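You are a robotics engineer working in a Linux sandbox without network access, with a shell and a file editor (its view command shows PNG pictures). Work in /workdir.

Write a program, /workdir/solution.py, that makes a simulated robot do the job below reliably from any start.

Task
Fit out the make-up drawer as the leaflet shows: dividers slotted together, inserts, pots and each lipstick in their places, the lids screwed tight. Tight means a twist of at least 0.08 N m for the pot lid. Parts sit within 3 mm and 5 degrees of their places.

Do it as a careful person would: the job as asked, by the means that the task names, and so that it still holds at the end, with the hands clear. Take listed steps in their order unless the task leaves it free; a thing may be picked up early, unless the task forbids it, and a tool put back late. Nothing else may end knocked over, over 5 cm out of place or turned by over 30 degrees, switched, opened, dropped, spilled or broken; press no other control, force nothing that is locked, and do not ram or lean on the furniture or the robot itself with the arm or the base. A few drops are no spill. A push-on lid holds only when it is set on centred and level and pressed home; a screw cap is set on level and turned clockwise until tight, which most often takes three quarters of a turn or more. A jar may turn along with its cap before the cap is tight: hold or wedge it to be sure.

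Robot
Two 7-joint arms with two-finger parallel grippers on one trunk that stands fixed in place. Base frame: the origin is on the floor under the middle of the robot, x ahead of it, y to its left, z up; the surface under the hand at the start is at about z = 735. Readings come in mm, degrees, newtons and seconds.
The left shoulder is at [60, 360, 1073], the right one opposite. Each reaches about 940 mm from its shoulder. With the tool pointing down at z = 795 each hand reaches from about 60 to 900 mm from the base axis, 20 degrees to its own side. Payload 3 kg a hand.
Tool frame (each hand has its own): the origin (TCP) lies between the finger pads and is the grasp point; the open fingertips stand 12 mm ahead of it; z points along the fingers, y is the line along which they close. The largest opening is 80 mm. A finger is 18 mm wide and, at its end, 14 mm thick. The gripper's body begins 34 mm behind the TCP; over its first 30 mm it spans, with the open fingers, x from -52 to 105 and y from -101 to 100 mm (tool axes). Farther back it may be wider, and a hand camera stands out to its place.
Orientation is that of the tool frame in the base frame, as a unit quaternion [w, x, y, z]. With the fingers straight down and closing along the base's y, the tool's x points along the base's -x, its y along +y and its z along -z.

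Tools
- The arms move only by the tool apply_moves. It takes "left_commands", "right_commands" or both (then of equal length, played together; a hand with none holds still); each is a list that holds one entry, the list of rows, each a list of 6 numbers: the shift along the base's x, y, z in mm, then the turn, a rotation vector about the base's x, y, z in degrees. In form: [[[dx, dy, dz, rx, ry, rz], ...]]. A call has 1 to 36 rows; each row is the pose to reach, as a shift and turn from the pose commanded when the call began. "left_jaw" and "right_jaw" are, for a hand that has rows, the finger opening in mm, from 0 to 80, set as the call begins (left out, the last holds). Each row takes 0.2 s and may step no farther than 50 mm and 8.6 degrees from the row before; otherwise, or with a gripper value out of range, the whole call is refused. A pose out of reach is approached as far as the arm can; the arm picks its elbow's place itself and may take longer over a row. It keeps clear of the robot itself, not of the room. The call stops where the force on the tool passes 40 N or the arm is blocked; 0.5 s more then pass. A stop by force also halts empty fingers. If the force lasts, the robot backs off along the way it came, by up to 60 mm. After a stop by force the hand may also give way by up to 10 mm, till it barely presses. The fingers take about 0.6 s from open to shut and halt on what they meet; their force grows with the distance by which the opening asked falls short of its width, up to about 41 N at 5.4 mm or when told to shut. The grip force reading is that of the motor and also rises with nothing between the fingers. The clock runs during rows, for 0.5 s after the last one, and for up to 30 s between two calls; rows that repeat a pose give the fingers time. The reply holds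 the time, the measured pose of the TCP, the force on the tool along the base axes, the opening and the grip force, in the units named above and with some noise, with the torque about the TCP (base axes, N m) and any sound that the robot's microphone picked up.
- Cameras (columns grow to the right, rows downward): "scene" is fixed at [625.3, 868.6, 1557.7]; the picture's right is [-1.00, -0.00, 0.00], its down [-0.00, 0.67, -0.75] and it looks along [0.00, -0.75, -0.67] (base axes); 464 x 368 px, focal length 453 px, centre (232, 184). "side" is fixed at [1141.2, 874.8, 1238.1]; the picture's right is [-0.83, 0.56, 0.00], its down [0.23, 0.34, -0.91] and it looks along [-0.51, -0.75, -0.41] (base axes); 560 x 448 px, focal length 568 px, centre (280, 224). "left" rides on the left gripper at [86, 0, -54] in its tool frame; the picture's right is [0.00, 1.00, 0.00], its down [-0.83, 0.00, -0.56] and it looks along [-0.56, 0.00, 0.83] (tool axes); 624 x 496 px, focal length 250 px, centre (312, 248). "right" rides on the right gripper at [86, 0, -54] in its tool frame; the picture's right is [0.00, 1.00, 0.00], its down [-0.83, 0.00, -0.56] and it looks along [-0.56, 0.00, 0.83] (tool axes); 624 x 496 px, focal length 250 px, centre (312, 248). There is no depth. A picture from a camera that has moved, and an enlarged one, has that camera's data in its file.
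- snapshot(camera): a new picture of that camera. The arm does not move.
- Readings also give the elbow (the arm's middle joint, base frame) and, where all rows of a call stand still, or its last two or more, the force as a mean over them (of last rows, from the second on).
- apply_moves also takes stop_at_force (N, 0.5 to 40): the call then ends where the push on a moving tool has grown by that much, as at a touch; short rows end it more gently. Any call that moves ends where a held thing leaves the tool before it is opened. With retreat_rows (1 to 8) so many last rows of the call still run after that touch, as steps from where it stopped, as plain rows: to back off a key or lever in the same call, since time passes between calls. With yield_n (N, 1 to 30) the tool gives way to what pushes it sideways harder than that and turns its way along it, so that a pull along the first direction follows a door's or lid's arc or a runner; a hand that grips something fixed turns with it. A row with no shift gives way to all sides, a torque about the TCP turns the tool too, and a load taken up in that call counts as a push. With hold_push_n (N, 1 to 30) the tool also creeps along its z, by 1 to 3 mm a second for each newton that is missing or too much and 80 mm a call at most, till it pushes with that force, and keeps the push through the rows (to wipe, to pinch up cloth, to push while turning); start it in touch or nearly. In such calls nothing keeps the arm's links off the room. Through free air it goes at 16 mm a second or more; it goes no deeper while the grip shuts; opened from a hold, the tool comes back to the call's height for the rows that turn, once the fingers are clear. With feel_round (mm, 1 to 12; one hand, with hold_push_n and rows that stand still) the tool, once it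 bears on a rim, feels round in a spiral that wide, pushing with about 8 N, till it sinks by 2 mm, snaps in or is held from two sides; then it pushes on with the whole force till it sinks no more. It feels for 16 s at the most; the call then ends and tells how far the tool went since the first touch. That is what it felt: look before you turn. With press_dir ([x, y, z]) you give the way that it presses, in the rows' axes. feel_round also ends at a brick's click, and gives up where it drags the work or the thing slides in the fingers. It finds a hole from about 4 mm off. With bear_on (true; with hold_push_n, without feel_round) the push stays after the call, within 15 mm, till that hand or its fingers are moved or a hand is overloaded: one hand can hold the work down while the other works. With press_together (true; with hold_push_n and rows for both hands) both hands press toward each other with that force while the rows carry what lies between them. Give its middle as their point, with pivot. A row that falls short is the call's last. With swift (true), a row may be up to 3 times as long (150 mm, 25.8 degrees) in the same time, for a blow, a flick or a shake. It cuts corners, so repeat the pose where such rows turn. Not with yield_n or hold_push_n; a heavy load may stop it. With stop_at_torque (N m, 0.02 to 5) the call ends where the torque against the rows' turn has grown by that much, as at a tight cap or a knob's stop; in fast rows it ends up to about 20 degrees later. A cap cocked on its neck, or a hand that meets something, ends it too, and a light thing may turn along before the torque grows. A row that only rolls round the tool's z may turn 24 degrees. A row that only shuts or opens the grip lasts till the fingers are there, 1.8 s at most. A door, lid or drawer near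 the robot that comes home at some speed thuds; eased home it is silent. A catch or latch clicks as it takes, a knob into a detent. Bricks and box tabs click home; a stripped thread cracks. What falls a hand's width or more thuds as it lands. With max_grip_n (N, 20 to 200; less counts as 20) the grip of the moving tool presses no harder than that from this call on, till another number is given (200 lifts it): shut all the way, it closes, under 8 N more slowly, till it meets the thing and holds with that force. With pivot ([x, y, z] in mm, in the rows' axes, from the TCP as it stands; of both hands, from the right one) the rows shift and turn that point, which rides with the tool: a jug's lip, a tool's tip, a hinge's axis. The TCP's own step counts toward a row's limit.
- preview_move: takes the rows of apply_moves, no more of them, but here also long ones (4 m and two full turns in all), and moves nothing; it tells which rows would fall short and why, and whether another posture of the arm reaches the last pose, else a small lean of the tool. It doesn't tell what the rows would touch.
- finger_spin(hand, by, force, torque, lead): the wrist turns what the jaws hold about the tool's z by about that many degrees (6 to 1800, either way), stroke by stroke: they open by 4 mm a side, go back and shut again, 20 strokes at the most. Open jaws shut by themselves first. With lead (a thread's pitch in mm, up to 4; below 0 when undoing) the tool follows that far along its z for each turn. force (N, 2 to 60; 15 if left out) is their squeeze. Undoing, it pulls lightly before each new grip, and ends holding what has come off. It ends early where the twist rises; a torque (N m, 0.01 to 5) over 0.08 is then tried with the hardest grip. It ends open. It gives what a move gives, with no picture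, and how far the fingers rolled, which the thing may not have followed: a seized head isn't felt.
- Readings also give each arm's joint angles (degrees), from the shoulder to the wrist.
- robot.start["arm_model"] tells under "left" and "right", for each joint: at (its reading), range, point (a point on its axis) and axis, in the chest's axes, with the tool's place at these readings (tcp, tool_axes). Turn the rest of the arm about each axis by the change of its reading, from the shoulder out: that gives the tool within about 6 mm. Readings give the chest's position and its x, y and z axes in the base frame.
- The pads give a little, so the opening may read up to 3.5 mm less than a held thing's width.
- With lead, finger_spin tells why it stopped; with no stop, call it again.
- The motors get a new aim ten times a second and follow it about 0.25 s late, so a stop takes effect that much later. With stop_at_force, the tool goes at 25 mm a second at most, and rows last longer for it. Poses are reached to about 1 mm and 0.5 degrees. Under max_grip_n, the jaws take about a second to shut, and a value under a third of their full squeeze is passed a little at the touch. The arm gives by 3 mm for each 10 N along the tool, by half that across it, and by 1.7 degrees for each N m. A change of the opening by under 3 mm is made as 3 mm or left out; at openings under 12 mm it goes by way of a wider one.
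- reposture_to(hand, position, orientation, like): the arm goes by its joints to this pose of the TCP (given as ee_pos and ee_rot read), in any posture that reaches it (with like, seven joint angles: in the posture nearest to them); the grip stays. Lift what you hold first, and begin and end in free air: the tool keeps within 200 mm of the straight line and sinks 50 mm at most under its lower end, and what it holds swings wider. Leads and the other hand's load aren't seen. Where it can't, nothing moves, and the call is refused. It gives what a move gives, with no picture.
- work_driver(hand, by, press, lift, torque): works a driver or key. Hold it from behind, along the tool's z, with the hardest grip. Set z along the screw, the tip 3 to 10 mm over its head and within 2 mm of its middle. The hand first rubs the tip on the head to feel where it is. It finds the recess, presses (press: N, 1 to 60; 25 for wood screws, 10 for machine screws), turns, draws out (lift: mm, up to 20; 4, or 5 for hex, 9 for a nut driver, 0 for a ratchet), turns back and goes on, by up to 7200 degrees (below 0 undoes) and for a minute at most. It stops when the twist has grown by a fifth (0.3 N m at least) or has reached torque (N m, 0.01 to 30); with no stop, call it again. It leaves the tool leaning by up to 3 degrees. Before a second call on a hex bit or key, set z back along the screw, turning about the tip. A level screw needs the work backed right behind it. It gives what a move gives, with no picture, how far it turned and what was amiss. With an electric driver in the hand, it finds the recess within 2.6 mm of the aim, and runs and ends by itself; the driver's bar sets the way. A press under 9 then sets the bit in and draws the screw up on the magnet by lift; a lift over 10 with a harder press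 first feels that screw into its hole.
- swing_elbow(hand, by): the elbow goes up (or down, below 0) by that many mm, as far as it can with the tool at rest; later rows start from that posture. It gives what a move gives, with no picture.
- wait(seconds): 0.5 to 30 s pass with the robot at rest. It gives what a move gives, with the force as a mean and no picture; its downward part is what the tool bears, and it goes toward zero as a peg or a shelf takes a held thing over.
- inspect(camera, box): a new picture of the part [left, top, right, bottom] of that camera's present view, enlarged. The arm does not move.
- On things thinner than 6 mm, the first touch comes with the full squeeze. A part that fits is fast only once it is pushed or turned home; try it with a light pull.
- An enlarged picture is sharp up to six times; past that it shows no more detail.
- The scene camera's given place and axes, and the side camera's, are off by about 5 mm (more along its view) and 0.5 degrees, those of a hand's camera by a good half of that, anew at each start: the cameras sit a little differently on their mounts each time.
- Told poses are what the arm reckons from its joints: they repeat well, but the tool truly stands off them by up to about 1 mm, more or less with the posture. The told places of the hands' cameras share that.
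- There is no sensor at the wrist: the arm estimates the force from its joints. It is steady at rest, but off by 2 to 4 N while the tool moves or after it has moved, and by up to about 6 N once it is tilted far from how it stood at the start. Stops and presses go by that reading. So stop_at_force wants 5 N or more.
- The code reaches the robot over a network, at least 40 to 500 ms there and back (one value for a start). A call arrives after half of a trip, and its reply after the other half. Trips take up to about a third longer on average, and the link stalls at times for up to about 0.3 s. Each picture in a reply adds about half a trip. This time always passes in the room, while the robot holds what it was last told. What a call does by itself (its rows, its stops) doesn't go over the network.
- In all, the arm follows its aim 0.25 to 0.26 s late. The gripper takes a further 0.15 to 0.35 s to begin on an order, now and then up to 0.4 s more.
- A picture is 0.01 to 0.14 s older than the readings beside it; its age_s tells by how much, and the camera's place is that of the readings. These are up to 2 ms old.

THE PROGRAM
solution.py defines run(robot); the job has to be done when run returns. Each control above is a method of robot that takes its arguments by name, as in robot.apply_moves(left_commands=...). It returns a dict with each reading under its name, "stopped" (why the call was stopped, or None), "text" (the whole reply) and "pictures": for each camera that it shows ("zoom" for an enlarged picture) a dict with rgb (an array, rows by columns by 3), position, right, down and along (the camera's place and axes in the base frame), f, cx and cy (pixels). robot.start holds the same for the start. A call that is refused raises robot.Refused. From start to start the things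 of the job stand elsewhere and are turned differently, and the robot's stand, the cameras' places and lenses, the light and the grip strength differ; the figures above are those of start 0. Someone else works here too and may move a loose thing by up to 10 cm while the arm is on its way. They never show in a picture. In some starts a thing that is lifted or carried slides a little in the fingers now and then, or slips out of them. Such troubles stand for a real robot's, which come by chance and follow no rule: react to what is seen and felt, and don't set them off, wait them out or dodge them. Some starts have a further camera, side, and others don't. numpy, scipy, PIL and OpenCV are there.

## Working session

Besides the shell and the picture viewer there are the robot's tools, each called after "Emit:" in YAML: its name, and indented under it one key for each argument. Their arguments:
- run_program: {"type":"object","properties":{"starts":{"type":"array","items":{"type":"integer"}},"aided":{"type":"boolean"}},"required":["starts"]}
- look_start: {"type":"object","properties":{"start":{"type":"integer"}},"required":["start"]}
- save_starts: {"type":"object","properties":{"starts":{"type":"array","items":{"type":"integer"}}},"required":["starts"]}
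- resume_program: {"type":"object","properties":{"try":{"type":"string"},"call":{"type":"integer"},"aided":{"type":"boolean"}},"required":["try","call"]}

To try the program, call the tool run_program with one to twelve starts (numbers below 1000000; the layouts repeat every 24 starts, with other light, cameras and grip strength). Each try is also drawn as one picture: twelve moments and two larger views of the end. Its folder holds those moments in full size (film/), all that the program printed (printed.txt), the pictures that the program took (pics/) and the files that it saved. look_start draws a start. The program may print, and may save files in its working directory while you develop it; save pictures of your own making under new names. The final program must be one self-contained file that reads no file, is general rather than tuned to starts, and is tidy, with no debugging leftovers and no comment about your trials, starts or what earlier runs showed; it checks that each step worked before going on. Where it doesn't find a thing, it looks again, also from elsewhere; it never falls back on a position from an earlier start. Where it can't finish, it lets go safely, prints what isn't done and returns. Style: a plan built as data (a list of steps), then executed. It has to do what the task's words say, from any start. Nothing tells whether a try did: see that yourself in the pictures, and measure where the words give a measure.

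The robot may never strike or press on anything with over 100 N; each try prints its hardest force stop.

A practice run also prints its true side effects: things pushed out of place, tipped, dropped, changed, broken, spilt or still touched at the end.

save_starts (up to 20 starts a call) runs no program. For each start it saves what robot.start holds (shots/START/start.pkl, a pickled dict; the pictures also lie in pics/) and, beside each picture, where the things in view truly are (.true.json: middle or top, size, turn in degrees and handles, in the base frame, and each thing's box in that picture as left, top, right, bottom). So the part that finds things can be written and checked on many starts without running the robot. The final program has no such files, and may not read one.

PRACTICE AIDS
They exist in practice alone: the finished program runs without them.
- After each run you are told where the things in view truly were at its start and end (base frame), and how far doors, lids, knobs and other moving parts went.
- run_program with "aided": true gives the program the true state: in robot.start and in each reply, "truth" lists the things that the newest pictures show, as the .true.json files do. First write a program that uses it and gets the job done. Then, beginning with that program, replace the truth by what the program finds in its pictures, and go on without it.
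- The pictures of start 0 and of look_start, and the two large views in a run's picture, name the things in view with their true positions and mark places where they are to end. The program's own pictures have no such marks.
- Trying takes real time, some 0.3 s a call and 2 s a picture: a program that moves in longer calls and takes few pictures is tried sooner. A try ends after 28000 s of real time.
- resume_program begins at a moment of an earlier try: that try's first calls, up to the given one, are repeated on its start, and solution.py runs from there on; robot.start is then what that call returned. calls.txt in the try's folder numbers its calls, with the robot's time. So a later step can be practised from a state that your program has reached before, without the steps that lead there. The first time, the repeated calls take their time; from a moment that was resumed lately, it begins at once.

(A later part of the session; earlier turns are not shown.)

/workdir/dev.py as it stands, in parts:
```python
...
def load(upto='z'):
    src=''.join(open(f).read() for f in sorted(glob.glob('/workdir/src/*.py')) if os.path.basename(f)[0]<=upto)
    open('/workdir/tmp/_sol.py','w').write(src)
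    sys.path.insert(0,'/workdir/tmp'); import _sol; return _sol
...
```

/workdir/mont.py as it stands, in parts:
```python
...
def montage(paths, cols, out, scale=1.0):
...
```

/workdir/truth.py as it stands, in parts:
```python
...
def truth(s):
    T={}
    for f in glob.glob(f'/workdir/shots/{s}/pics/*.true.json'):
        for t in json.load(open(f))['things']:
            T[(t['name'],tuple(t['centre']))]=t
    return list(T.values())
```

```bash
cd /workdir && ls -la . src && wc -l src/* && cat src/0_head.py src/a_geom.py
```

```text
.:
total 80
drwxr-xr-x  8 agent agent 4096 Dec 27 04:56 .
drwxr-xr-x 22 root  root  4096 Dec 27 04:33 ..
-rw-r--r--  1 agent agent  797 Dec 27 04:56 dev.py
-rw-r--r--  1 agent agent  857 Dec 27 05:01 exp.py
-rw-r--r--  1 agent agent 2015 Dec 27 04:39 explib.py
-rw-r--r--  1 agent agent 4186 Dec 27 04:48 fitlib.py
-rw-r--r--  1 agent agent 1530 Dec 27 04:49 m1.py
-rw-r--r--  1 agent agent 3373 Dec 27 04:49 m2.py
-rw-r--r--  1 agent agent  674 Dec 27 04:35 mont.py
drwxr-xr-x  2 agent agent 4096 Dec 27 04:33 pics
drwxr-xr-x 23 agent agent 4096 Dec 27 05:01 runs
drwxr-xr-x 26 agent agent 4096 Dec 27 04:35 shots
-rw-r--r--  1 agent agent 2872 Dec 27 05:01 solution.py
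drwxr-xr-x  2 agent agent 4096 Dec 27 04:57 src
drwxr-xr-x  3 agent agent 4096 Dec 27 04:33 start0
-rw-r--r--  1 agent agent  495 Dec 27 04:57 t1.py
drwxr-xr-x  2 agent agent 4096 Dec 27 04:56 tmp
-rw-r--r--  1 agent agent  239 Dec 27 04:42 truth.py

src:
total 40
drwxr-xr-x 2 agent agent 4096 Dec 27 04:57 .
drwxr-xr-x 8 agent agent 4096 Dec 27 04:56 ..
-rw-r--r-- 1 agent agent  707 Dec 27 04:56 0_head.py
-rw-r--r-- 1 agent agent 4824 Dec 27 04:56 a_geom.py
-rw-r--r-- 1 agent agent 4897 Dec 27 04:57 b_shapes.py
-rw-r--r-- 1 agent agent 7776 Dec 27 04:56 c_vision.py
-rw-r--r-- 1 agent agent 2095 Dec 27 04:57 d_detect.py
   21 src/0_head.py
  157 src/a_geom.py
   98 src/b_shapes.py
  151 src/c_vision.py
   43 src/d_detect.py
  470 total
"""Fit out the make-up drawer: dividers, inserts, lipsticks, pots and lids, in the leaflet's order.

Lengths are in mm, angles in degrees, forces in newtons. Poses are 4 x 4 matrices in the base frame.
The drawer's frame lies under the middle of its floor, x to the right and y to the back as seen from the knob.
"""
import itertools
from collections import namedtuple
from functools import cached_property

import cv2
import numpy as np
from numpy.linalg import inv, norm
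from scipy import ndimage
from scipy.spatial.transform import Rotation

TABLE = 735.0
FLOOR, RIM, PANEL = 6.0, 52.3, 68.5
DIVIDER_HEIGHT, POT_HEIGHT = 28.0, 36.0
RACK_FLOOR, RACK_RIBS, RACK_SLOTS = 10.0, 18.5, (-70, -35, 0, 35, 70)


# ---------------------------------------------------------------- geometry

def frame(x=0.0, y=0.0, z=0.0, yaw=0.0):
    """An upright pose as a 4 x 4 matrix."""
    c, s = np.cos(np.radians(yaw)), np.sin(np.radians(yaw))
    return np.array([[c, -s, 0, x], [s, c, 0, y], [0, 0, 1, z], [0, 0, 0, 1.0]])


def twist(v):
    """The pose for a shift v[:3] and a rotation vector v[3:]."""
    pose = np.eye(4)
    pose[:3, :3] = Rotation.from_rotvec(v[3:], degrees=True).as_matrix()
    pose[:3, 3] = v[:3]
    return pose


def untwist(pose):
    return np.r_[pose[:3, 3], Rotation.from_matrix(pose[:3, :3]).as_rotvec(degrees=True)]


def apply(pose, points):
    return np.asarray(points, float) @ pose[:3, :3].T + pose[:3, 3]


def raised(pose, dz):
    return frame(z=dz) @ pose


def at_height(pose, z):
    return raised(pose, z - pose[2, 3])


def wrap(angle, period=360.0):
    return (angle + period / 2) % period - period / 2


def bearing(v):
    return np.degrees(np.arctan2(v[1], v[0]))


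def yaw_of(pose):
    return bearing(pose[:, 0])


def tilt_of(pose):
    return np.degrees(np.arccos(np.clip(pose[2, 2], -1, 1)))


def levelled(pose, z):
    return frame(pose[0, 3], pose[1, 3], z, yaw_of(pose))


def apart(a, b):
    """Distance over the ground between two poses."""
    return norm(a[:2, 3] - b[:2, 3])


def tool_pose(x, y, z, heading, pitch=0.0):
    """Fingers down, the camera looking along the heading; pitch swings the fingertips that way."""
    return frame(x, y, z, heading) @ twist([0, 0, 0, 0, 180 - pitch, 0])


def heading_of(tool):
    return bearing(tool[:, 1]) - 90


def pitch_of(tool):
    return np.degrees(np.arctan2(-tool[2, 0], -tool[2, 2]))


def rectangle(x0, x1, y0, y1):
    return np.array([[x0, y0], [x1, y0], [x1, y1], [x0, y1]], float)


def square(half, x=0.0, y=0.0):
    return rectangle(x - half, x + half, y - half, y + half)


def disc(radius, sides=16):
    a = np.arange(sides) * 2 * np.pi / sides
    return radius * np.c_[np.cos(a), np.sin(a)]


def outline_normals(polygon):
    d = np.roll(polygon, -1, 0) - polygon
    return np.c_[d[:, 1], -d[:, 0]] / (norm(d, axis=1, keepdims=True) + 1e-9)


def gap(a, b):
    """Clearance between two convex polygons, below zero where they overlap."""
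    axes = np.vstack([outline_normals(a), outline_normals(b)])
    pa, pb = a @ axes.T, b @ axes.T
    return np.maximum(pa.min(0) - pb.max(0), pb.min(0) - pa.max(0)).max()


def hull(points):
    return cv2.convexHull(np.asarray(points, np.float32)[:, :2].copy())[:, 0].astype(float)


class Solid:
    """A convex prism: a counter-clockwise outline between two heights."""

    def __init__(self, outline, z0, z1):
        n = outline_normals(outline)
        self.planes = np.vstack([np.c_[n, np.zeros(len(n)), (n * outline).sum(1)], [0, 0, 1, z1], [0, 0, -1, -z0]])
        self.corners = np.vstack([np.c_[outline, np.full(len(outline), z)] for z in (z0, z1)])

    def depth(self, points):
        """How far inside each point lies, below zero outside."""
        return (self.planes[:, 3] - points @ self.planes[:, :3].T).min(-1)

    def hides(self, points, eye, grow):
        room = self.planes[:, 3] + grow - points @ self.planes[:, :3].T
        rate = (eye - points) @ self.planes[:, :3].T
        t = room / np.where(abs(rate) < 1e-9, 1e-9, rate)
        enter = np.where(rate <= -1e-9, t, 0).max(1)
        leave = np.where(rate > -1e-9, t, 1).min(1)
        return enter < leave


def ring(outline, z):
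    corners = np.c_[outline, np.full(len(outline), z)]
    return list(zip(corners, np.roll(corners, -1, 0)))


def posts(outline, z0, z1):
    return [((x, y, z0), (x, y, z1)) for x, y in outline]


class Shape:
    """A body: its solids, and points along the edges that a camera can see on it."""

    def __init__(self, solids, edges=(), step=2.0):
        self.solids = solids
        self.corners = np.vstack([s.corners for s in solids])
        points, tangents = [np.zeros((0, 3))], [np.zeros((0, 3))]
        for a, b in np.array(edges, float):
            length = norm(b - a)
            n = max(1, int(length / step))
            trim = min(1.5 / length, 0.2)
            points.append(a + (b - a) * (trim + (1 - 2 * trim) * (np.arange(n)[:, None] + 0.5) / n))
            tangents.append(np.tile((b - a) / length, (n, 1)))
        self.points, self.tangents = np.vstack(points), np.vstack(tangents)

    def hides(self, pose, points, eye, grow):
        back = inv(pose)
        points, eye = apply(back, points), apply(back, eye)
        return np.any([s.hides(points, eye, grow) for s in self.solids], axis=0)

    def depth(self, pose, points):
        points = apply(inv(pose), points)
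        return np.max([s.depth(points) for s in self.solids], axis=0)

    def footprint(self, pose):
        return hull(apply(pose, self.corners))
```

```bash
cd /workdir && cat src/b_shapes.py src/c_vision.py src/d_detect.py
```

```text
# ---------------------------------------------------------------- the things (origins under their middles)

def drawer_shape():
    inner, outer, panel = rectangle(-126, 126, -94, 94), rectangle(-138, 138, -106, 106), rectangle(-148, 148, -120, -106)
    edges = ring(inner, FLOOR) + ring(inner, RIM) + ring(outer, RIM)[1:] + ring(panel, PANEL)
    grooves = [frame(x, 94 * s, 0, 90 * s) for x in (-64, 0, 64) for s in (-1, 1)]
    grooves += [frame(126 * s, y, 0, 90 - 90 * s) for y in (-32, 32) for s in (-1, 1)]
    for groove in grooves:
        sides = posts([(0, -2.35), (0, 2.35)], FLOOR, RIM) + ring(rectangle(0, 4.2, -2.35, 2.35), RIM)[:3]
        edges += [apply(groove, side) for side in sides]
    walls = [rectangle(-138, -126, -106, 106), rectangle(126, 138, -106, 106),
             rectangle(-126, 126, 94, 106), rectangle(-126, 126, -106, -94)]
    solids = [Solid(w, 0, RIM - 0.01) for w in walls] + [Solid(panel, 0, PANEL), Solid(inner, 0, FLOOR),
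                                                         Solid(rectangle(-12, 12, -148, -120), 22, 46)]
    return Shape(solids, edges, 4.0)


def divider_shape(half, notches):
    body = rectangle(-half, half, -2, 2)
    ends = [-half + 0.5] + [x + s * 3.2 for x in notches for s in (-1, 1)] + [half - 0.5]
    edges = posts(body, 1, 27)
    for x0, x1 in zip(ends[::2], ends[1::2]):
        edges += ring(rectangle(x0, x1, -2, 2), DIVIDER_HEIGHT)
        edges += [((x, y, DIVIDER_HEIGHT), (x, y + 1, DIVIDER_HEIGHT)) for x in (x0, x1) for y in (-1.5, -0.5, 0.5)]
    return Shape([Solid(body, 0, DIVIDER_HEIGHT)], edges, 4.0)


def rack_shape():
    base = rectangle(-65, 65, -84.5, 84.5)
    ribs = [rectangle(-65, 65, y - 8.4, y + 8.4) for y in RACK_SLOTS]
    edges = ring(base, 0) + ring(base, RACK_FLOOR) + [e for rib in ribs for e in ring(rib, RACK_RIBS)]
    return Shape([Solid(base, 0, RACK_FLOOR)] + [Solid(rib, 0, RACK_RIBS) for rib in ribs], edges, 4.0)


def stand_shape():
    low, high = rectangle(-28.3, 28.3, -28.3, 0), rectangle(-28.3, 28.3, 0, 28.3)
    edges = ring(square(28.3), 0.3) + ring(high, 39.7) + [e for k, e in enumerate(ring(low, 32.8)) if k != 2]
    edges += posts(low[:2], 0, 33) + posts(high[2:], 0, 40)
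    for x, y in itertools.product((-13.5, 13.5), repeat=2):
        edges += ring(square(9.15, x, y), 40 if y > 0 else 33)
    return Shape([Solid(low, 0, 32.8), Solid(high, 0, 39.7)], edges)


def caddy_shape():
    edges = ring(square(28.3), 0.3) + ring(square(28.3), 37.4) + ring(square(25.5), 37.4) + posts(square(27.8), 0, 38)
    return Shape([Solid(square(27.8), 0, 37.4)], edges)


def pad_shape():
    edges = ring(square(28.2), 0.3) + ring(square(28.2), 30) + posts(square(28.1), 0, 30)
    solids = [Solid(square(28.1), 0, 30)]
    for y in (-18.5, 0, 18.5):
        arc = [(y + 8 * np.cos(a), 31 + 8 * np.sin(a)) for a in np.linspace(0.2, np.pi - 0.2, 7)]
        edges += [((x, *a), (x, *b)) for x in (-27.5, 27.5) for a, b in zip(arc, arc[1:])]
        solids += [Solid(rectangle(-27.4, 27.4, y - 5.5, y + 5.5), 0, 37.5)]
    return Shape(solids, edges)


def pot_shape():
    edges = ring(square(27.1), 0.3) + ring(square(26.9), 25.3) + posts(square(26.9), 0, 25)
    edges += ring(disc(13.4, 36), POT_HEIGHT) + ring(disc(16.1, 36), 26)
    return Shape([Solid(square(26.9), 0, 25.3), Solid(disc(16), 0, POT_HEIGHT)], edges)


def lipstick_shape():
    edges = ring(square(8.2), 0.2) + ring(square(8.2), 17.6) + ring(square(7.9), 49.8)
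    edges += posts(square(8.2), 0, 17.6) + posts(square(7.95), 17.6, 50)
    return Shape([Solid(square(8.2), 0, 17.6), Solid(square(7.95), 0, 49.8)], edges, 1.5)


def lid_shape():
    edges = ring(disc(19.85, 48), 0.2) + ring(disc(19.1, 48), 14.6)
    return Shape([Solid(disc(19.8), 0, 13.6), Solid(disc(19), 0, 14.6)], edges)


def hand_shape(opening):
    """The gripper in its tool frame, as it blocks the view."""
    solids = [Solid(rectangle(-22, 22, -101, 101), -110, -34)]
    for s in (-1, 1):
        for y0, y1, z0, z1 in ((0, 14.5, -10, 12), (5, 21, -20, -10), (11, 27, -34, -20)):
            solids.append(Solid(rectangle(-10, 10, *sorted((s * (opening / 2 + y0), s * (opening / 2 + y1)))), z0, z1))
    return Shape(solids)


def hand_points(opening):
    """Points on the skin of the gripper, its camera and the wrist, in the tool frame."""
    half = opening / 2
    finger = [(x, s * (half + y), z) for s in (-1, 1) for x in (-9, -3, 3, 9)
              for y, z in ((0, 12), (7, 12), (14, 12), (14.5, 4), (14.5, -8), (21, -18), (27, -26))]
    body = itertools.product((-21, 0, 21), np.linspace(-101, 101, 21), (-34, -100))
    camera = [(x, y, z) for y in (-14, 0, 14) for x, z in ((98, -48), (78, -62), (114, -70), (-52, -56))]
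    wrist = [(x, y, z) for x, y in disc(85, 12) for z in (-130, -200)]
    return np.array(finger + list(body) + camera + wrist, float)


DRAWER, RACK = drawer_shape(), rack_shape()


# ---------------------------------------------------------------- pictures and edge fitting

class View:
    """A picture with its camera. blockers: (shape, pose) pairs that stood in the way when it was taken."""

    def __init__(self, picture, mount=None, blockers=()):
        self.rgb = picture['rgb']
        u, _, vt = np.linalg.svd(np.array([picture['right'], picture['down'], picture['along']], float).T)
        self.told = np.eye(4)
        self.told[:3, :3], self.told[:3, 3] = u @ vt, picture['position']
        self.pose = self.told if mount is None else self.told @ mount
        self.focal = picture['f']
        self.centre = np.array([picture['cx'], picture['cy']]) - 0.5
        self.blockers = list(blockers)

    @cached_property
    def tone(self):
        """The picture with its dark parts lifted, so that edges in shade count too."""
        return 16 * np.sqrt(self.rgb.astype(np.float32) + 8)

    @property
    def eye(self):
        return self.pose[:3, 3]

    def local(self, points):
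        return (points - self.eye) @ self.pose[:3, :3]

    def project(self, points):
        q = self.local(points)
        return self.centre + self.focal * q[..., :2] / np.maximum(q[..., 2:], 1e-3)

    def shows(self, points, others=(), border=4):
        """Which points lie in the picture with nothing known in front of them."""
        uv = self.project(points)
        seen = ((uv > border) & (uv < np.array(self.rgb.shape[1::-1]) - 1 - border)).all(-1)
        for shape, pose in self.blockers + list(others):
            if seen.any():
                seen[seen] = ~shape.hides(pose, points[seen], self.eye, 0.8)
        return seen


def pixels(image, uv):
    uv = uv.astype(np.float32)
    return cv2.remap(image, uv[..., 0], uv[..., 1], cv2.INTER_LINEAR, borderMode=cv2.BORDER_REPLICATE)


class Probe:
    """The edge strength of one view along lines that cross a shape's visible edges."""

    def __init__(self, view, shape, pose, reach, others):
        points, tangents = apply(pose, shape.points), shape.tangents @ pose[:3, :3].T
        self.view = view
        self.used = view.shows(points, others) & ~shape.hides(pose, points, view.eye, -0.3)
        points, tangents = points[self.used], tangents[self.used]
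        self.count = len(points)
        if not self.count:
            return
        self.uv = view.project(points)
        along = view.project(points + 0.2 * tangents) - self.uv
        along /= norm(along, axis=1, keepdims=True) + 1e-9
        self.normal = along[:, ::-1] * [-1, 1]
        self.scale = view.focal / view.local(points)[:, 2]
        self.step = np.maximum(1.0, self.scale * reach / 40)
        self.half = int(np.ceil(max(2, (reach * self.scale / self.step).max())))
        across = np.arange(-self.half - 2, self.half + 3)[None, :, None] * (self.normal * self.step[:, None])[:, None]
        line = np.mean([pixels(view.tone, (self.uv + k * along)[:, None] + across) for k in (-3, -1.5, 0, 1.5, 3)], 0)
        self.strength = norm(line[:, 2:] - line[:, :-2], axis=2) / 2

    def slopes(self, points, pivot):
        """Pixels across each edge per mm and degree that the body moves in the pivot frame."""
        q = self.view.local(points)
        pull = np.c_[self.normal, -(self.normal * q[:, :2]).sum(1) / q[:, 2]] * (self.view.focal / q[:, 2:])
        pull = pull @ self.view.pose[:3, :3].T @ pivot[:3, :3]
        return np.c_[pull, np.radians(np.cross(apply(inv(pivot), points), pull))]

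    def peaks(self, reach):
        """The best edge on each line: its offset in pixels and whether it stands out."""
        g = self.strength
        offsets = np.arange(-self.half, self.half + 1) * self.step[:, None]
        limit = np.maximum(reach * self.scale, 2)[:, None]
        merit = g[:, 1:-1] * (g[:, 1:-1] >= g[:, 2:]) * (g[:, 1:-1] > g[:, :-2])
        merit = merit * np.exp(-(offsets / limit) ** 2) * (abs(offsets) <= limit)
        rows, k = np.arange(len(g)), merit.argmax(1)
        a, b, c = g[rows, k], g[rows, k + 1], g[rows, k + 2]
        shift = np.clip(0.5 * (a - c) / np.minimum(a - 2 * b + c, -1e-6), -1, 1)
        return offsets[rows, k] + shift * self.step, (merit[rows, k] > 0) & (b > 1.8)


Fit = namedtuple('Fit', 'pose score count')


def vote(shape, pose, views, spans, pivot, others):
    """The pose within the spans, six half-ranges in the pivot frame, whose edges gather most contrast."""
    radius = norm(apply(inv(pivot) @ pose, shape.points), axis=1).mean()
    travel = np.asarray(spans, float) * np.r_[1, 1, 1, [np.radians(radius)] * 3]
    grain = max(0.5, travel.max() / 10)
    axes = [np.linspace(-s, s, 2 * int(np.ceil(t / grain)) + 1) for s, t in zip(spans, travel)]
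    moves = np.stack(np.meshgrid(*axes, indexing='ij'), -1).reshape(-1, 6).astype(np.float32)
    total = np.zeros(len(moves))
    for view in views:
        probe = Probe(view, shape, pose, norm(travel) + 1, others)
        if probe.count:
            keep = np.arange(0, probe.count, probe.count // 400 + 1)
            slopes = (probe.slopes(apply(pose, shape.points[probe.used]), pivot) / probe.step[:, None])[keep]
            g = probe.strength[keep]
            g = ndimage.gaussian_filter1d(g / (g + 8), 0.4 * grain * np.median(probe.scale / probe.step), axis=1)
            index = np.clip(np.rint(moves @ slopes.T.astype(np.float32)).astype(np.int32) + probe.half + 1, 0, g.shape[1] - 1)
            total += g[np.arange(len(keep)), index].sum(1) * probe.count / len(keep)
    return pivot @ twist(moves[total.argmax()]) @ inv(pivot) @ pose if total.any() else pose


def fit(shape, pose, views, sigma, spans=None, pivot=None, others=(), mount_sigma=None, reaches=(2.0, 1.2, 0.8, 0.8)):
    """Fit a shape's edges to pictures.

    sigma tells how free the pose is along and about the axes of the pivot frame (the pose itself unless given).
    With mount_sigma the views' common camera mount is fitted too. The score is the share of visible edge points
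    that have an edge under them."""
    offset = np.eye(4) if pivot is None else inv(pose) @ pivot
    if spans is not None:
        pose = vote(shape, pose, views, spans, pose @ offset, others)
    prior = 1 / np.maximum(np.r_[sigma, np.zeros(6) if mount_sigma is None else mount_sigma], 1e-4) ** 2
    moved, score, count = np.zeros(12), 0.0, 0
    for reach in reaches:
        slopes, misses, floors, count = [], [], [], 0
        for view in views:
            probe = Probe(view, shape, pose, reach, others)
            if probe.count:
                points = apply(pose, shape.points[probe.used])
                miss, found = probe.peaks(reach)
                both = np.c_[probe.slopes(points, pose @ offset), -probe.slopes(points, view.pose)]
                slopes.append((both / probe.scale[:, None])[found])
                misses.append((miss / probe.scale)[found])
                floors.append(0.5 / probe.scale[found])
                count += probe.count
        if sum(map(len, misses)) < 8:
            return Fit(pose, 0.0, count)
        slopes, misses, floors = np.vstack(slopes), np.concatenate(misses), np.concatenate(floors)
        step = np.zeros(12)
        for _ in range(5):
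            noise = np.hypot(0.25, floors)
            weight = 1 / (1 + ((misses - slopes @ step) / np.hypot(0.25 * reach, floors)) ** 2) / noise ** 2 / 4
            step = np.linalg.solve((slopes.T * weight) @ slopes + np.diag(prior), slopes.T @ (weight * misses) - prior * moved)
        moved += step
        pose = pose @ offset @ twist(step[:6]) @ inv(offset)
        if mount_sigma is not None:
            for view in views:
                view.pose = view.pose @ twist(step[6:])
        score = (abs(misses - slopes @ step) < np.hypot(0.45, floors)).sum() / count
    return Fit(pose, score, count)


# ---------------------------------------------------------------- finding things

def ground(centre, half, step, z):
    """A level square grid of points around a centre."""
    ticks = np.arange(-int(half / step), int(half / step) + 1) * step
    x, y = np.meshgrid(centre[0] + ticks, centre[1] + ticks)
    return np.dstack([x, y, np.full(x.shape, z)])


def mean_under(image, mask):
    return cv2.filter2D(image, -1, (mask / mask.sum()).astype(np.float32), borderType=cv2.BORDER_REPLICATE)


def summits(score, count, spacing):
    """Indices of the highest peaks of a map that lie at least so many cells apart."""
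    score, found = score.copy(), []
    rows, columns = np.indices(score.shape)
    for _ in range(count):
        i = np.unravel_index(score.argmax(), score.shape)
        found.append(i)
        score[np.hypot(rows - i[0], columns - i[1]) < spacing] = -np.inf
    return found


def spot_drawer(view):
    """The best fit of the drawer in one picture: a pale rim on four sides of a dark floor."""
    grid = ground((500, 0), 900, 6.0, TABLE + RIM)
    seen = view.shows(grid.reshape(-1, 3)).reshape(grid.shape[:2])
    pale = np.log(pixels(view.rgb, view.project(grid)).astype(np.float32).min(2) + 15)
    pale[~seen] = np.median(pale)
    yaws, scores = np.arange(0, 180, 4), []
    for yaw in yaws:
        x, y, _ = np.moveaxis(apply(frame(yaw=-yaw), ground((0, 0), 180, 6.0, 0)), 2, 0)
        sides = [(abs(x - s * 132) < 6) & (abs(y) < 100) for s in (-1, 1)]
        sides += [(abs(y - s * 100) < 6) & (abs(x - t * 66) < 66) for s in (-1, 1) for t in (-1, 1)]
        floor = (abs(x) < 75) & (abs(y) < 45)
        scores.append(np.where(seen, np.min([mean_under(pale, s) for s in sides], 0) - mean_under(pale, floor), -9))
    best, which = np.max(scores, 0), np.argmax(scores, 0)
    fits = [fit(DRAWER, frame(*grid[i][:2], TABLE, yaws[which[i]] + turn), [view], [10, 10, 5, 0, 0, 5],
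                spans=[25, 25, 0, 0, 0, 6], reaches=(5, 3, 2, 2)) for i in summits(best, 3, 8) for turn in (0, 180)]
    return max(fits, key=lambda f: f.score * (f.count > 300))
```

```bash
cd /workdir && cat dev.py truth.py mont.py t1.py explib.py exp.py
```

```text
import glob,sys,pickle,os
def load(upto='z'):
    src=''.join(open(f).read() for f in sorted(glob.glob('/workdir/src/*.py')) if os.path.basename(f)[0]<=upto)
    open('/workdir/tmp/_sol.py','w').write(src)
    sys.path.insert(0,'/workdir/tmp'); import _sol; return _sol
import numpy as np, cv2
np.set_printoptions(precision=2,suppress=True,linewidth=200)
def overlay(S,view,items,others=()):
    im=np.ascontiguousarray(view.rgb[...,::-1]).copy()
    for shape,pose in items:
        pr=S.Probe(view,shape,pose,1.0,others)
        if not pr.count: continue
        m,ok=pr.peaks(1.0)
        for uv,mm,o,sc in zip(pr.uv,m,ok,pr.scale):
            cv2.circle(im,tuple((uv*16).round().astype(int)),12,(0,255,0) if o and abs(mm/sc)<np.hypot(.45,.5/sc) else (0,0,255),-1,cv2.LINE_AA,4)
    return im
import json,glob,numpy as np
def truth(s):
    T={}
    for f in glob.glob(f'/workdir/shots/{s}/pics/*.true.json'):
        for t in json.load(open(f))['things']:
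            T[(t['name'],tuple(t['centre']))]=t
    return list(T.values())
import sys, cv2, numpy as np
def montage(paths, cols, out, scale=1.0):
    ims=[cv2.imread(p) if isinstance(p,str) else p for p in paths]
    ims=[i for i in ims if i is not None]
    h=max(i.shape[0] for i in ims); w=max(i.shape[1] for i in ims)
    rows=(len(ims)+cols-1)//cols
    M=np.zeros((rows*h,cols*w,3),np.uint8)
    for k,i in enumerate(ims):
        M[(k//cols)*h:(k//cols)*h+i.shape[0],(k%cols)*w:(k%cols)*w+i.shape[1]]=i
    if scale!=1: M=cv2.resize(M,None,fx=scale,fy=scale,interpolation=cv2.INTER_AREA if scale<1 else cv2.INTER_CUBIC)
    cv2.imwrite(out,M)
if __name__=='__main__':
    montage(sys.argv[4:],int(sys.argv[2]),sys.argv[1],float(sys.argv[3]))
from dev import *; S=load()
from truth import truth
import time
for s in range(24):
    st=pickle.load(open(f'shots/{s}/start.pkl','rb')); t=truth(s)[0]; T=S.frame(*t['centre'][:2],735,t['yaw'])@S.frame(0,20.7)
    out=f'{s:2d} '
    for c in ('scene','side','left','right'):
        v=S.View(st['pictures'][c]); t0=time.time(); f=S.spot_drawer(v)
        out+=f'| {c[:2]} e{S.apart(f.pose,T):4.0f} {S.wrap(S.yaw_of(f.pose)-t["yaw"]):4.0f} {f.score:.2f} '
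    print(out,'%.1f'%(time.time()-t0))
import numpy as np, cv2, pickle
from scipy.spatial.transform import Rotation as Rot
def q2R(q): return Rot.from_quat([q[1],q[2],q[3],q[0]]).as_matrix()
CAMP=np.array([86.,0,-54]); CAMA=np.array([-0.563,0,0.8265])
def down(yaw):
    a=np.radians(yaw); f=np.array([np.cos(a),np.sin(a),0]); z=np.array([0,0,-1.]); x=-f
    return np.column_stack([x,np.cross(z,x),z])
def tilt(R,deg): return Rot.from_rotvec(np.radians(deg)*R[:,1]).as_matrix()@R
class X:
    def __init__(s,robot):
        s.r=robot; s.st=dict(robot.start); s.pics=[]
        t=robot.start.get('truth',[])
        s.T=t if isinstance(t,list) else t['things']
    def thing(s,n,k=0): return [t for t in s.T if t['name']==n][k]
    def goto(s,h,p,R,**kw):
        p0=np.array(s.st[h+'_ee_pos']);R0=q2R(s.st[h+'_ee_rot'])
        d=np.array(p)-p0; rv=Rot.from_matrix(R@R0.T).as_rotvec(degrees=True)
        n=int(max(1,np.ceil(np.linalg.norm(d)/45),np.ceil(np.linalg.norm(rv)/8)))
        rows=[list(d*(i+1)/n)+list(rv*(i+1)/n) for i in range(n)]+[list(d)+list(rv)]
        s.st=s.r.apply_moves(**{h+'_commands':[rows]},**kw)
        e=np.linalg.norm(np.array(s.st[h+'_ee_pos'])-p)
        if e>2 or s.st['stopped']: print('off',e,s.st['stopped'])
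    def aim(s,h,target,R,dist):
        s.goto(h,np.array(target)-R@CAMA*dist-R@CAMP,R)
    def zoom(s,h,target,half,tag=''):
        p=np.array(s.st[h+'_ee_pos']);R=q2R(s.st[h+'_ee_rot'])
        q=R.T@(np.array(target)-p)-CAMP
        z=q@CAMA; u=312+250*q[1]/z; v=248+250*(q@np.array([-0.8265,0,-0.563]))/z
        w=250*half/z
        r=s.r.inspect(camera=h,box=[int(max(0,u-w)),int(max(0,v-w*.795)),int(min(624,u+w)),int(min(496,v+w*.795))])
        pic=r['pictures']['zoom']; pic['tag']=tag; pic['tcp']=p; pic['R']=R; s.pics.append(pic); return pic
    def snap(s,h,tag=''):
        r=s.r.snapshot(camera=h); pic=r['pictures'][h]; pic['tag']=tag
        if h in('left','right'):
            pic['tcp']=np.array(s.st[h+'_ee_pos']);pic['R']=q2R(s.st[h+'_ee_rot'])
        s.pics.append(pic); return pic
def run(robot):
    s=robot.start
    def pv(rows,h='left'):
        r=robot.preview_move(**{h+'_commands':[rows]}); print({k:v for k,v in r.items() if k not in('text','pictures')},'|',r['text'][:300])
    pv([[0,0,-10,0,0,0]])
    pv([[0,0,0,0,0,-90],[0,0,0,0,0,-170],[0,0,0,0,0,-200]])
    pv([[0,0,0,0,0,-90],[0,0,0,0,0,-170],[0,0,0,0,0,160]])
    pv([[0,0,0,0,0,90],[0,0,0,0,0,130],[0,0,0,0,0,170]])
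    pv([[0,-400,0,0,0,0]])
    pv([[-200,-200,-300,0,0,0],[-200,-300,-300,0,0,0],[-250,-100,-300,0,0,0]])
    pv([[x,150,-310,0,0,0] for x in range(340,400,5)])
    r=robot.apply_moves(left_commands=[[[45*i,0,-20*i,0,0,0] for i in range(1,11)]]); print(r['left_ee_pos'],r['stopped'],r['text'][:300],[k for k in r if 'short' in k])
    r=robot.apply_moves(left_commands=[[[-45*i,0,20*i,0,0,0] for i in range(1,6)]]); print(r['left_ee_pos'],r['stopped'])
```

View /workdir/start0/pics/000_scene.png

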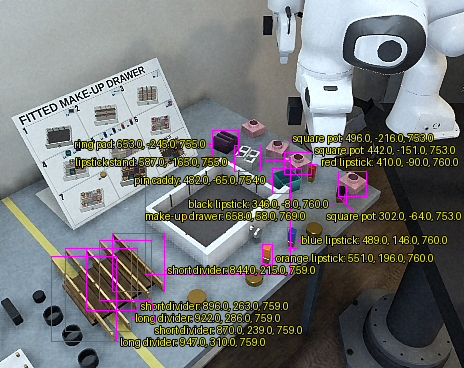

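View /workdir/start0/pics/000_left.png

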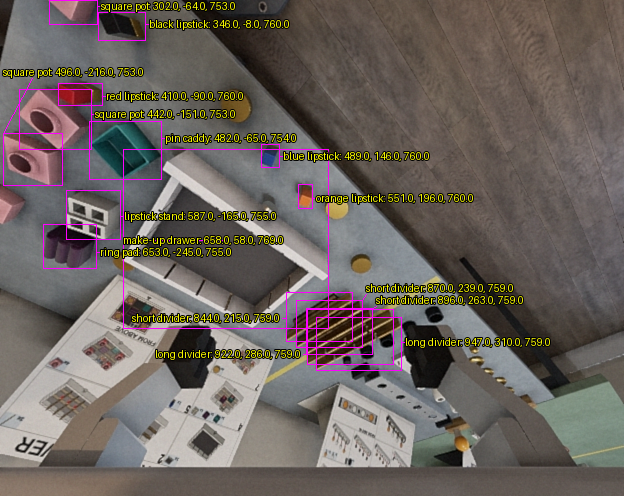

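```bash
cd /workdir && ls runs runs/*/ | head -150; ls shots/0/pics; python3 -c "
from truth import truth
for t in truth(0): print(t)
"
```

```text
runs:
003_start12
004_start12
005_start12
006_start0
006_start1
006_start10
006_start11
006_start2
006_start3
006_start4
006_start5
006_start6
006_start7
006_start8
006_start9
007_start12
008_start12
009_start12
010_start12
011_start0
012_start0

runs/003_start12/:
pics

runs/004_start12/:
calls.txt
film
film.png
pics
printed.txt
solution.py

runs/005_start12/:
calls.txt
film
film.png
pics
printed.txt
solution.py

runs/006_start0/:
calls.txt
film
film.png
pics
printed.txt
solution.py

runs/006_start1/:
calls.txt
film
film.png
pics
printed.txt
solution.py

runs/006_start10/:
calls.txt
film
film.png
pics
printed.txt
solution.py

runs/006_start11/:
calls.txt
film
film.png
pics
printed.txt
solution.py

runs/006_start2/:
calls.txt
film
film.png
pics
printed.txt
solution.py

runs/006_start3/:
calls.txt
film
film.png
pics
printed.txt
solution.py

runs/006_start4/:
calls.txt
film
film.png
pics
printed.txt
solution.py

runs/006_start5/:
calls.txt
film
film.png
pics
printed.txt
solution.py

runs/006_start6/:
calls.txt
film
film.png
pics
printed.txt
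solution.py

runs/006_start7/:
calls.txt
film
film.png
pics
printed.txt
solution.py

runs/006_start8/:
calls.txt
film
film.png
pics
printed.txt
solution.py

runs/006_start9/:
calls.txt
film
film.png
pics
printed.txt
solution.py

runs/007_start12/:
calls.txt
film
film.png
pics
printed.txt
solution.py

runs/008_start12/:
calls.txt
film
film.png
000_left.json
000_left.png
000_left.true.json
000_right.json
000_right.png
000_right.true.json
000_scene.json
000_scene.png
000_scene.true.json
000_side.json
000_side.png
000_side.true.json
{'name': 'make-up drawer', 'centre': [658.0, 58.0, 769.0], 'size': [296.0, 254.0, 68.0], 'yaw': -132.0, 'tilt': 0, 'foot_top_z': [735.0, 803.0], 'box': [123, 149, 328, 328]}
{'name': 'long divider', 'centre': [947.0, 310.0, 759.0], 'size': [259.0, 4.0, 28.0], 'yaw': -47.0, 'tilt': 0, 'foot_top_z': [745.0, 773.0], 'box': [316, 317, 401, 370]}
{'name': 'long divider', 'centre': [922.0, 286.0, 759.0], 'size': [259.0, 4.0, 28.0], 'yaw': -47.0, 'tilt': 0, 'foot_top_z': [745.0, 773.0], 'box': [307, 309, 393, 364]}
{'name': 'short divider', 'centre': [896.0, 263.0, 759.0], 'size': [195.0, 4.0, 28.0], 'yaw': -47.0, 'tilt': 0, 'foot_top_z': [745.0, 773.0], 'box': [306, 308, 372, 354]}
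{'name': 'short divider', 'centre': [870.0, 239.0, 759.0], 'size': [195.0, 4.0, 28.0], 'yaw': -47.0, 'tilt': 0, 'foot_top_z': [745.0, 773.0], 'box': [296, 300, 362, 347]}
{'name': 'short divider', 'centre': [844.0, 215.0, 759.0], 'size': [195.0, 4.0, 28.0], 'yaw': -47.0, 'tilt': 0, 'foot_top_z': [745.0, 773.0], 'box': [286, 292, 352, 341]}
{'name': 'lipstick stand', 'centre': [587.0, -165.0, 755.0], 'size': [57.0, 57.0, 40.0], 'yaw': -116.0, 'tilt': 0, 'foot_top_z': [735.0, 775.0], 'box': [66, 190, 120, 239]}
{'name': 'ring pad', 'centre': [653.0, -245.0, 755.0], 'size': [57.0, 57.0, 40.0], 'yaw': 143.0, 'tilt': 0, 'foot_top_z': [735.0, 774.0], 'box': [43, 224, 96, 268]}
{'name': 'pin caddy', 'centre': [482.0, -65.0, 754.0], 'size': [57.0, 57.0, 38.0], 'yaw': 116.0, 'tilt': 0, 'foot_top_z': [735.0, 773.0], 'box': [89, 121, 161, 179]}
{'name': 'red lipstick', 'centre': [410.0, -90.0, 760.0], 'size': [17.0, 17.0, 50.0], 'yaw': 60.0, 'tilt': 0, 'foot_top_z': [735.0, 785.0], 'box': [58, 83, 102, 105]}
{'name': 'orange lipstick', 'centre': [551.0, 196.0, 760.0], 'size': [17.0, 17.0, 50.0], 'yaw': 70.0, 'tilt': 0, 'foot_top_z': [735.0, 785.0], 'box': [298, 184, 312, 208]}
{'name': 'black lipstick', 'centre': [346.0, -8.0, 760.0], 'size': [17.0, 17.0, 50.0], 'yaw': -85.0, 'tilt': 0, 'foot_top_z': [735.0, 785.0], 'box': [98, 12, 145, 40]}
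{'name': 'blue lipstick', 'centre': [489.0, 146.0, 760.0], 'size': [17.0, 17.0, 50.0], 'yaw': -112.0, 'tilt': 0, 'foot_top_z': [735.0, 785.0], 'box': [261, 144, 279, 167]}
{'name': 'square pot', 'centre': [302.0, -64.0, 753.0], 'size': [55.0, 55.0, 36.0], 'yaw': 133.0, 'tilt': 0, 'foot_top_z': [735.0, 771.0], 'box': [49, 0, 97, 24]}
{'name': 'square pot', 'centre': [442.0, -151.0, 753.0], 'size': [55.0, 55.0, 36.0], 'yaw': -148.0, 'tilt': 0, 'foot_top_z': [735.0, 771.0], 'box': [19, 89, 91, 149]}
{'name': 'square pot', 'centre': [496.0, -216.0, 753.0], 'size': [55.0, 55.0, 36.0], 'yaw': 152.0, 'tilt': 0, 'foot_top_z': [735.0, 771.0], 'box': [3, 133, 62, 185]}
```

```bash
cd /workdir && python3 -c "
import pickle,cv2
from mont import montage
ims=[pickle.load(open(f'shots/{s}/start.pkl','rb'))['pictures']['scene']['rgb'][...,::-1].copy() for s in range(24)]
for i,m in enumerate(ims): cv2.putText(m,str(i),(5,25),0,0.8,(0,255,255),2)
montage(ims[:12],4,'tmp/a.png'); montage(ims[12:],4,'tmp/b.png')
"; ls runs/010_start12/ runs/006_start0/pics | head -40; python3 -c "
import pickle
P=pickle.load(open('/workdir/runs/010_start12/pics.pkl','rb'))
print(len(P)); print([(p['tag'],p['rgb'].shape,round(p['f'])) for p in P])
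"
```

```text
runs/006_start0/pics:
000_left.json
000_left.png
000_right.json
000_right.png
000_scene.json
000_scene.png
000_side.json
000_side.png
002_zoom.json
002_zoom.png
003_zoom.json
003_zoom.png

runs/010_start12/:
calls.txt
film
film.png
pics
pics.pkl
printed.txt
solution.py
45
[('drawer', (496, 624, 3), 467), ('drawer', (496, 624, 3), 912), ('drawer', (496, 624, 3), 784), ('drawer', (496, 624, 3), 467), ('drawer', (496, 624, 3), 907), ('drawer', (496, 624, 3), 792), ('drawer', (496, 624, 3), 437), ('drawer', (496, 624, 3), 790), ('drawer', (496, 624, 3), 800), ('drawer', (496, 624, 3), 467), ('drawer', (496, 624, 3), 765), ('drawer', (496, 624, 3), 940), ('drawer', (496, 624, 3), 468), ('drawer', (496, 624, 3), 788), ('drawer', (496, 624, 3), 912), ('rack', (496, 624, 3), 475), ('rack', (496, 624, 3), 1345), ('rack', (496, 624, 3), 515), ('rack', (496, 624, 3), 1240), ('rack', (496, 624, 3), 512), ('rack', (496, 624, 3), 1040), ('rack', (496, 624, 3), 513), ('rack', (496, 624, 3), 1209), ('lipstick stand', (496, 624, 3), 1378), ('ring pad', (496, 624, 3), 1378), ('pin caddy', (496, 624, 3), 1472), ('pot', (496, 624, 3), 1714), ('lipstick stand', (496, 624, 3), 1722), ('ring pad', (496, 624, 3), 1393), ('pin caddy', (496, 624, 3), 1164), ('pot', (496, 624, 3), 1319), ('lipstick stand', (496, 624, 3), 1486), ('ring pad', (496, 624, 3), 1418), ('pin caddy', (496, 624, 3), 1393), ('pot', (496, 624, 3), 1472), ('lipstick stand', (496, 624, 3), 1632), ('ring pad', (496, 624, 3), 1425), ('pin caddy', (496, 624, 3), 1278), ('pot', (496, 624, 3), 1258), ('lip', (496, 624, 3), 1908), ('lid', (496, 624, 3), 1348), ('lip', (496, 624, 3), 1676), ('lid', (496, 624, 3), 1300), ('lip', (496, 624, 3), 1608), ('lid', (496, 624, 3), 1319)]
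```

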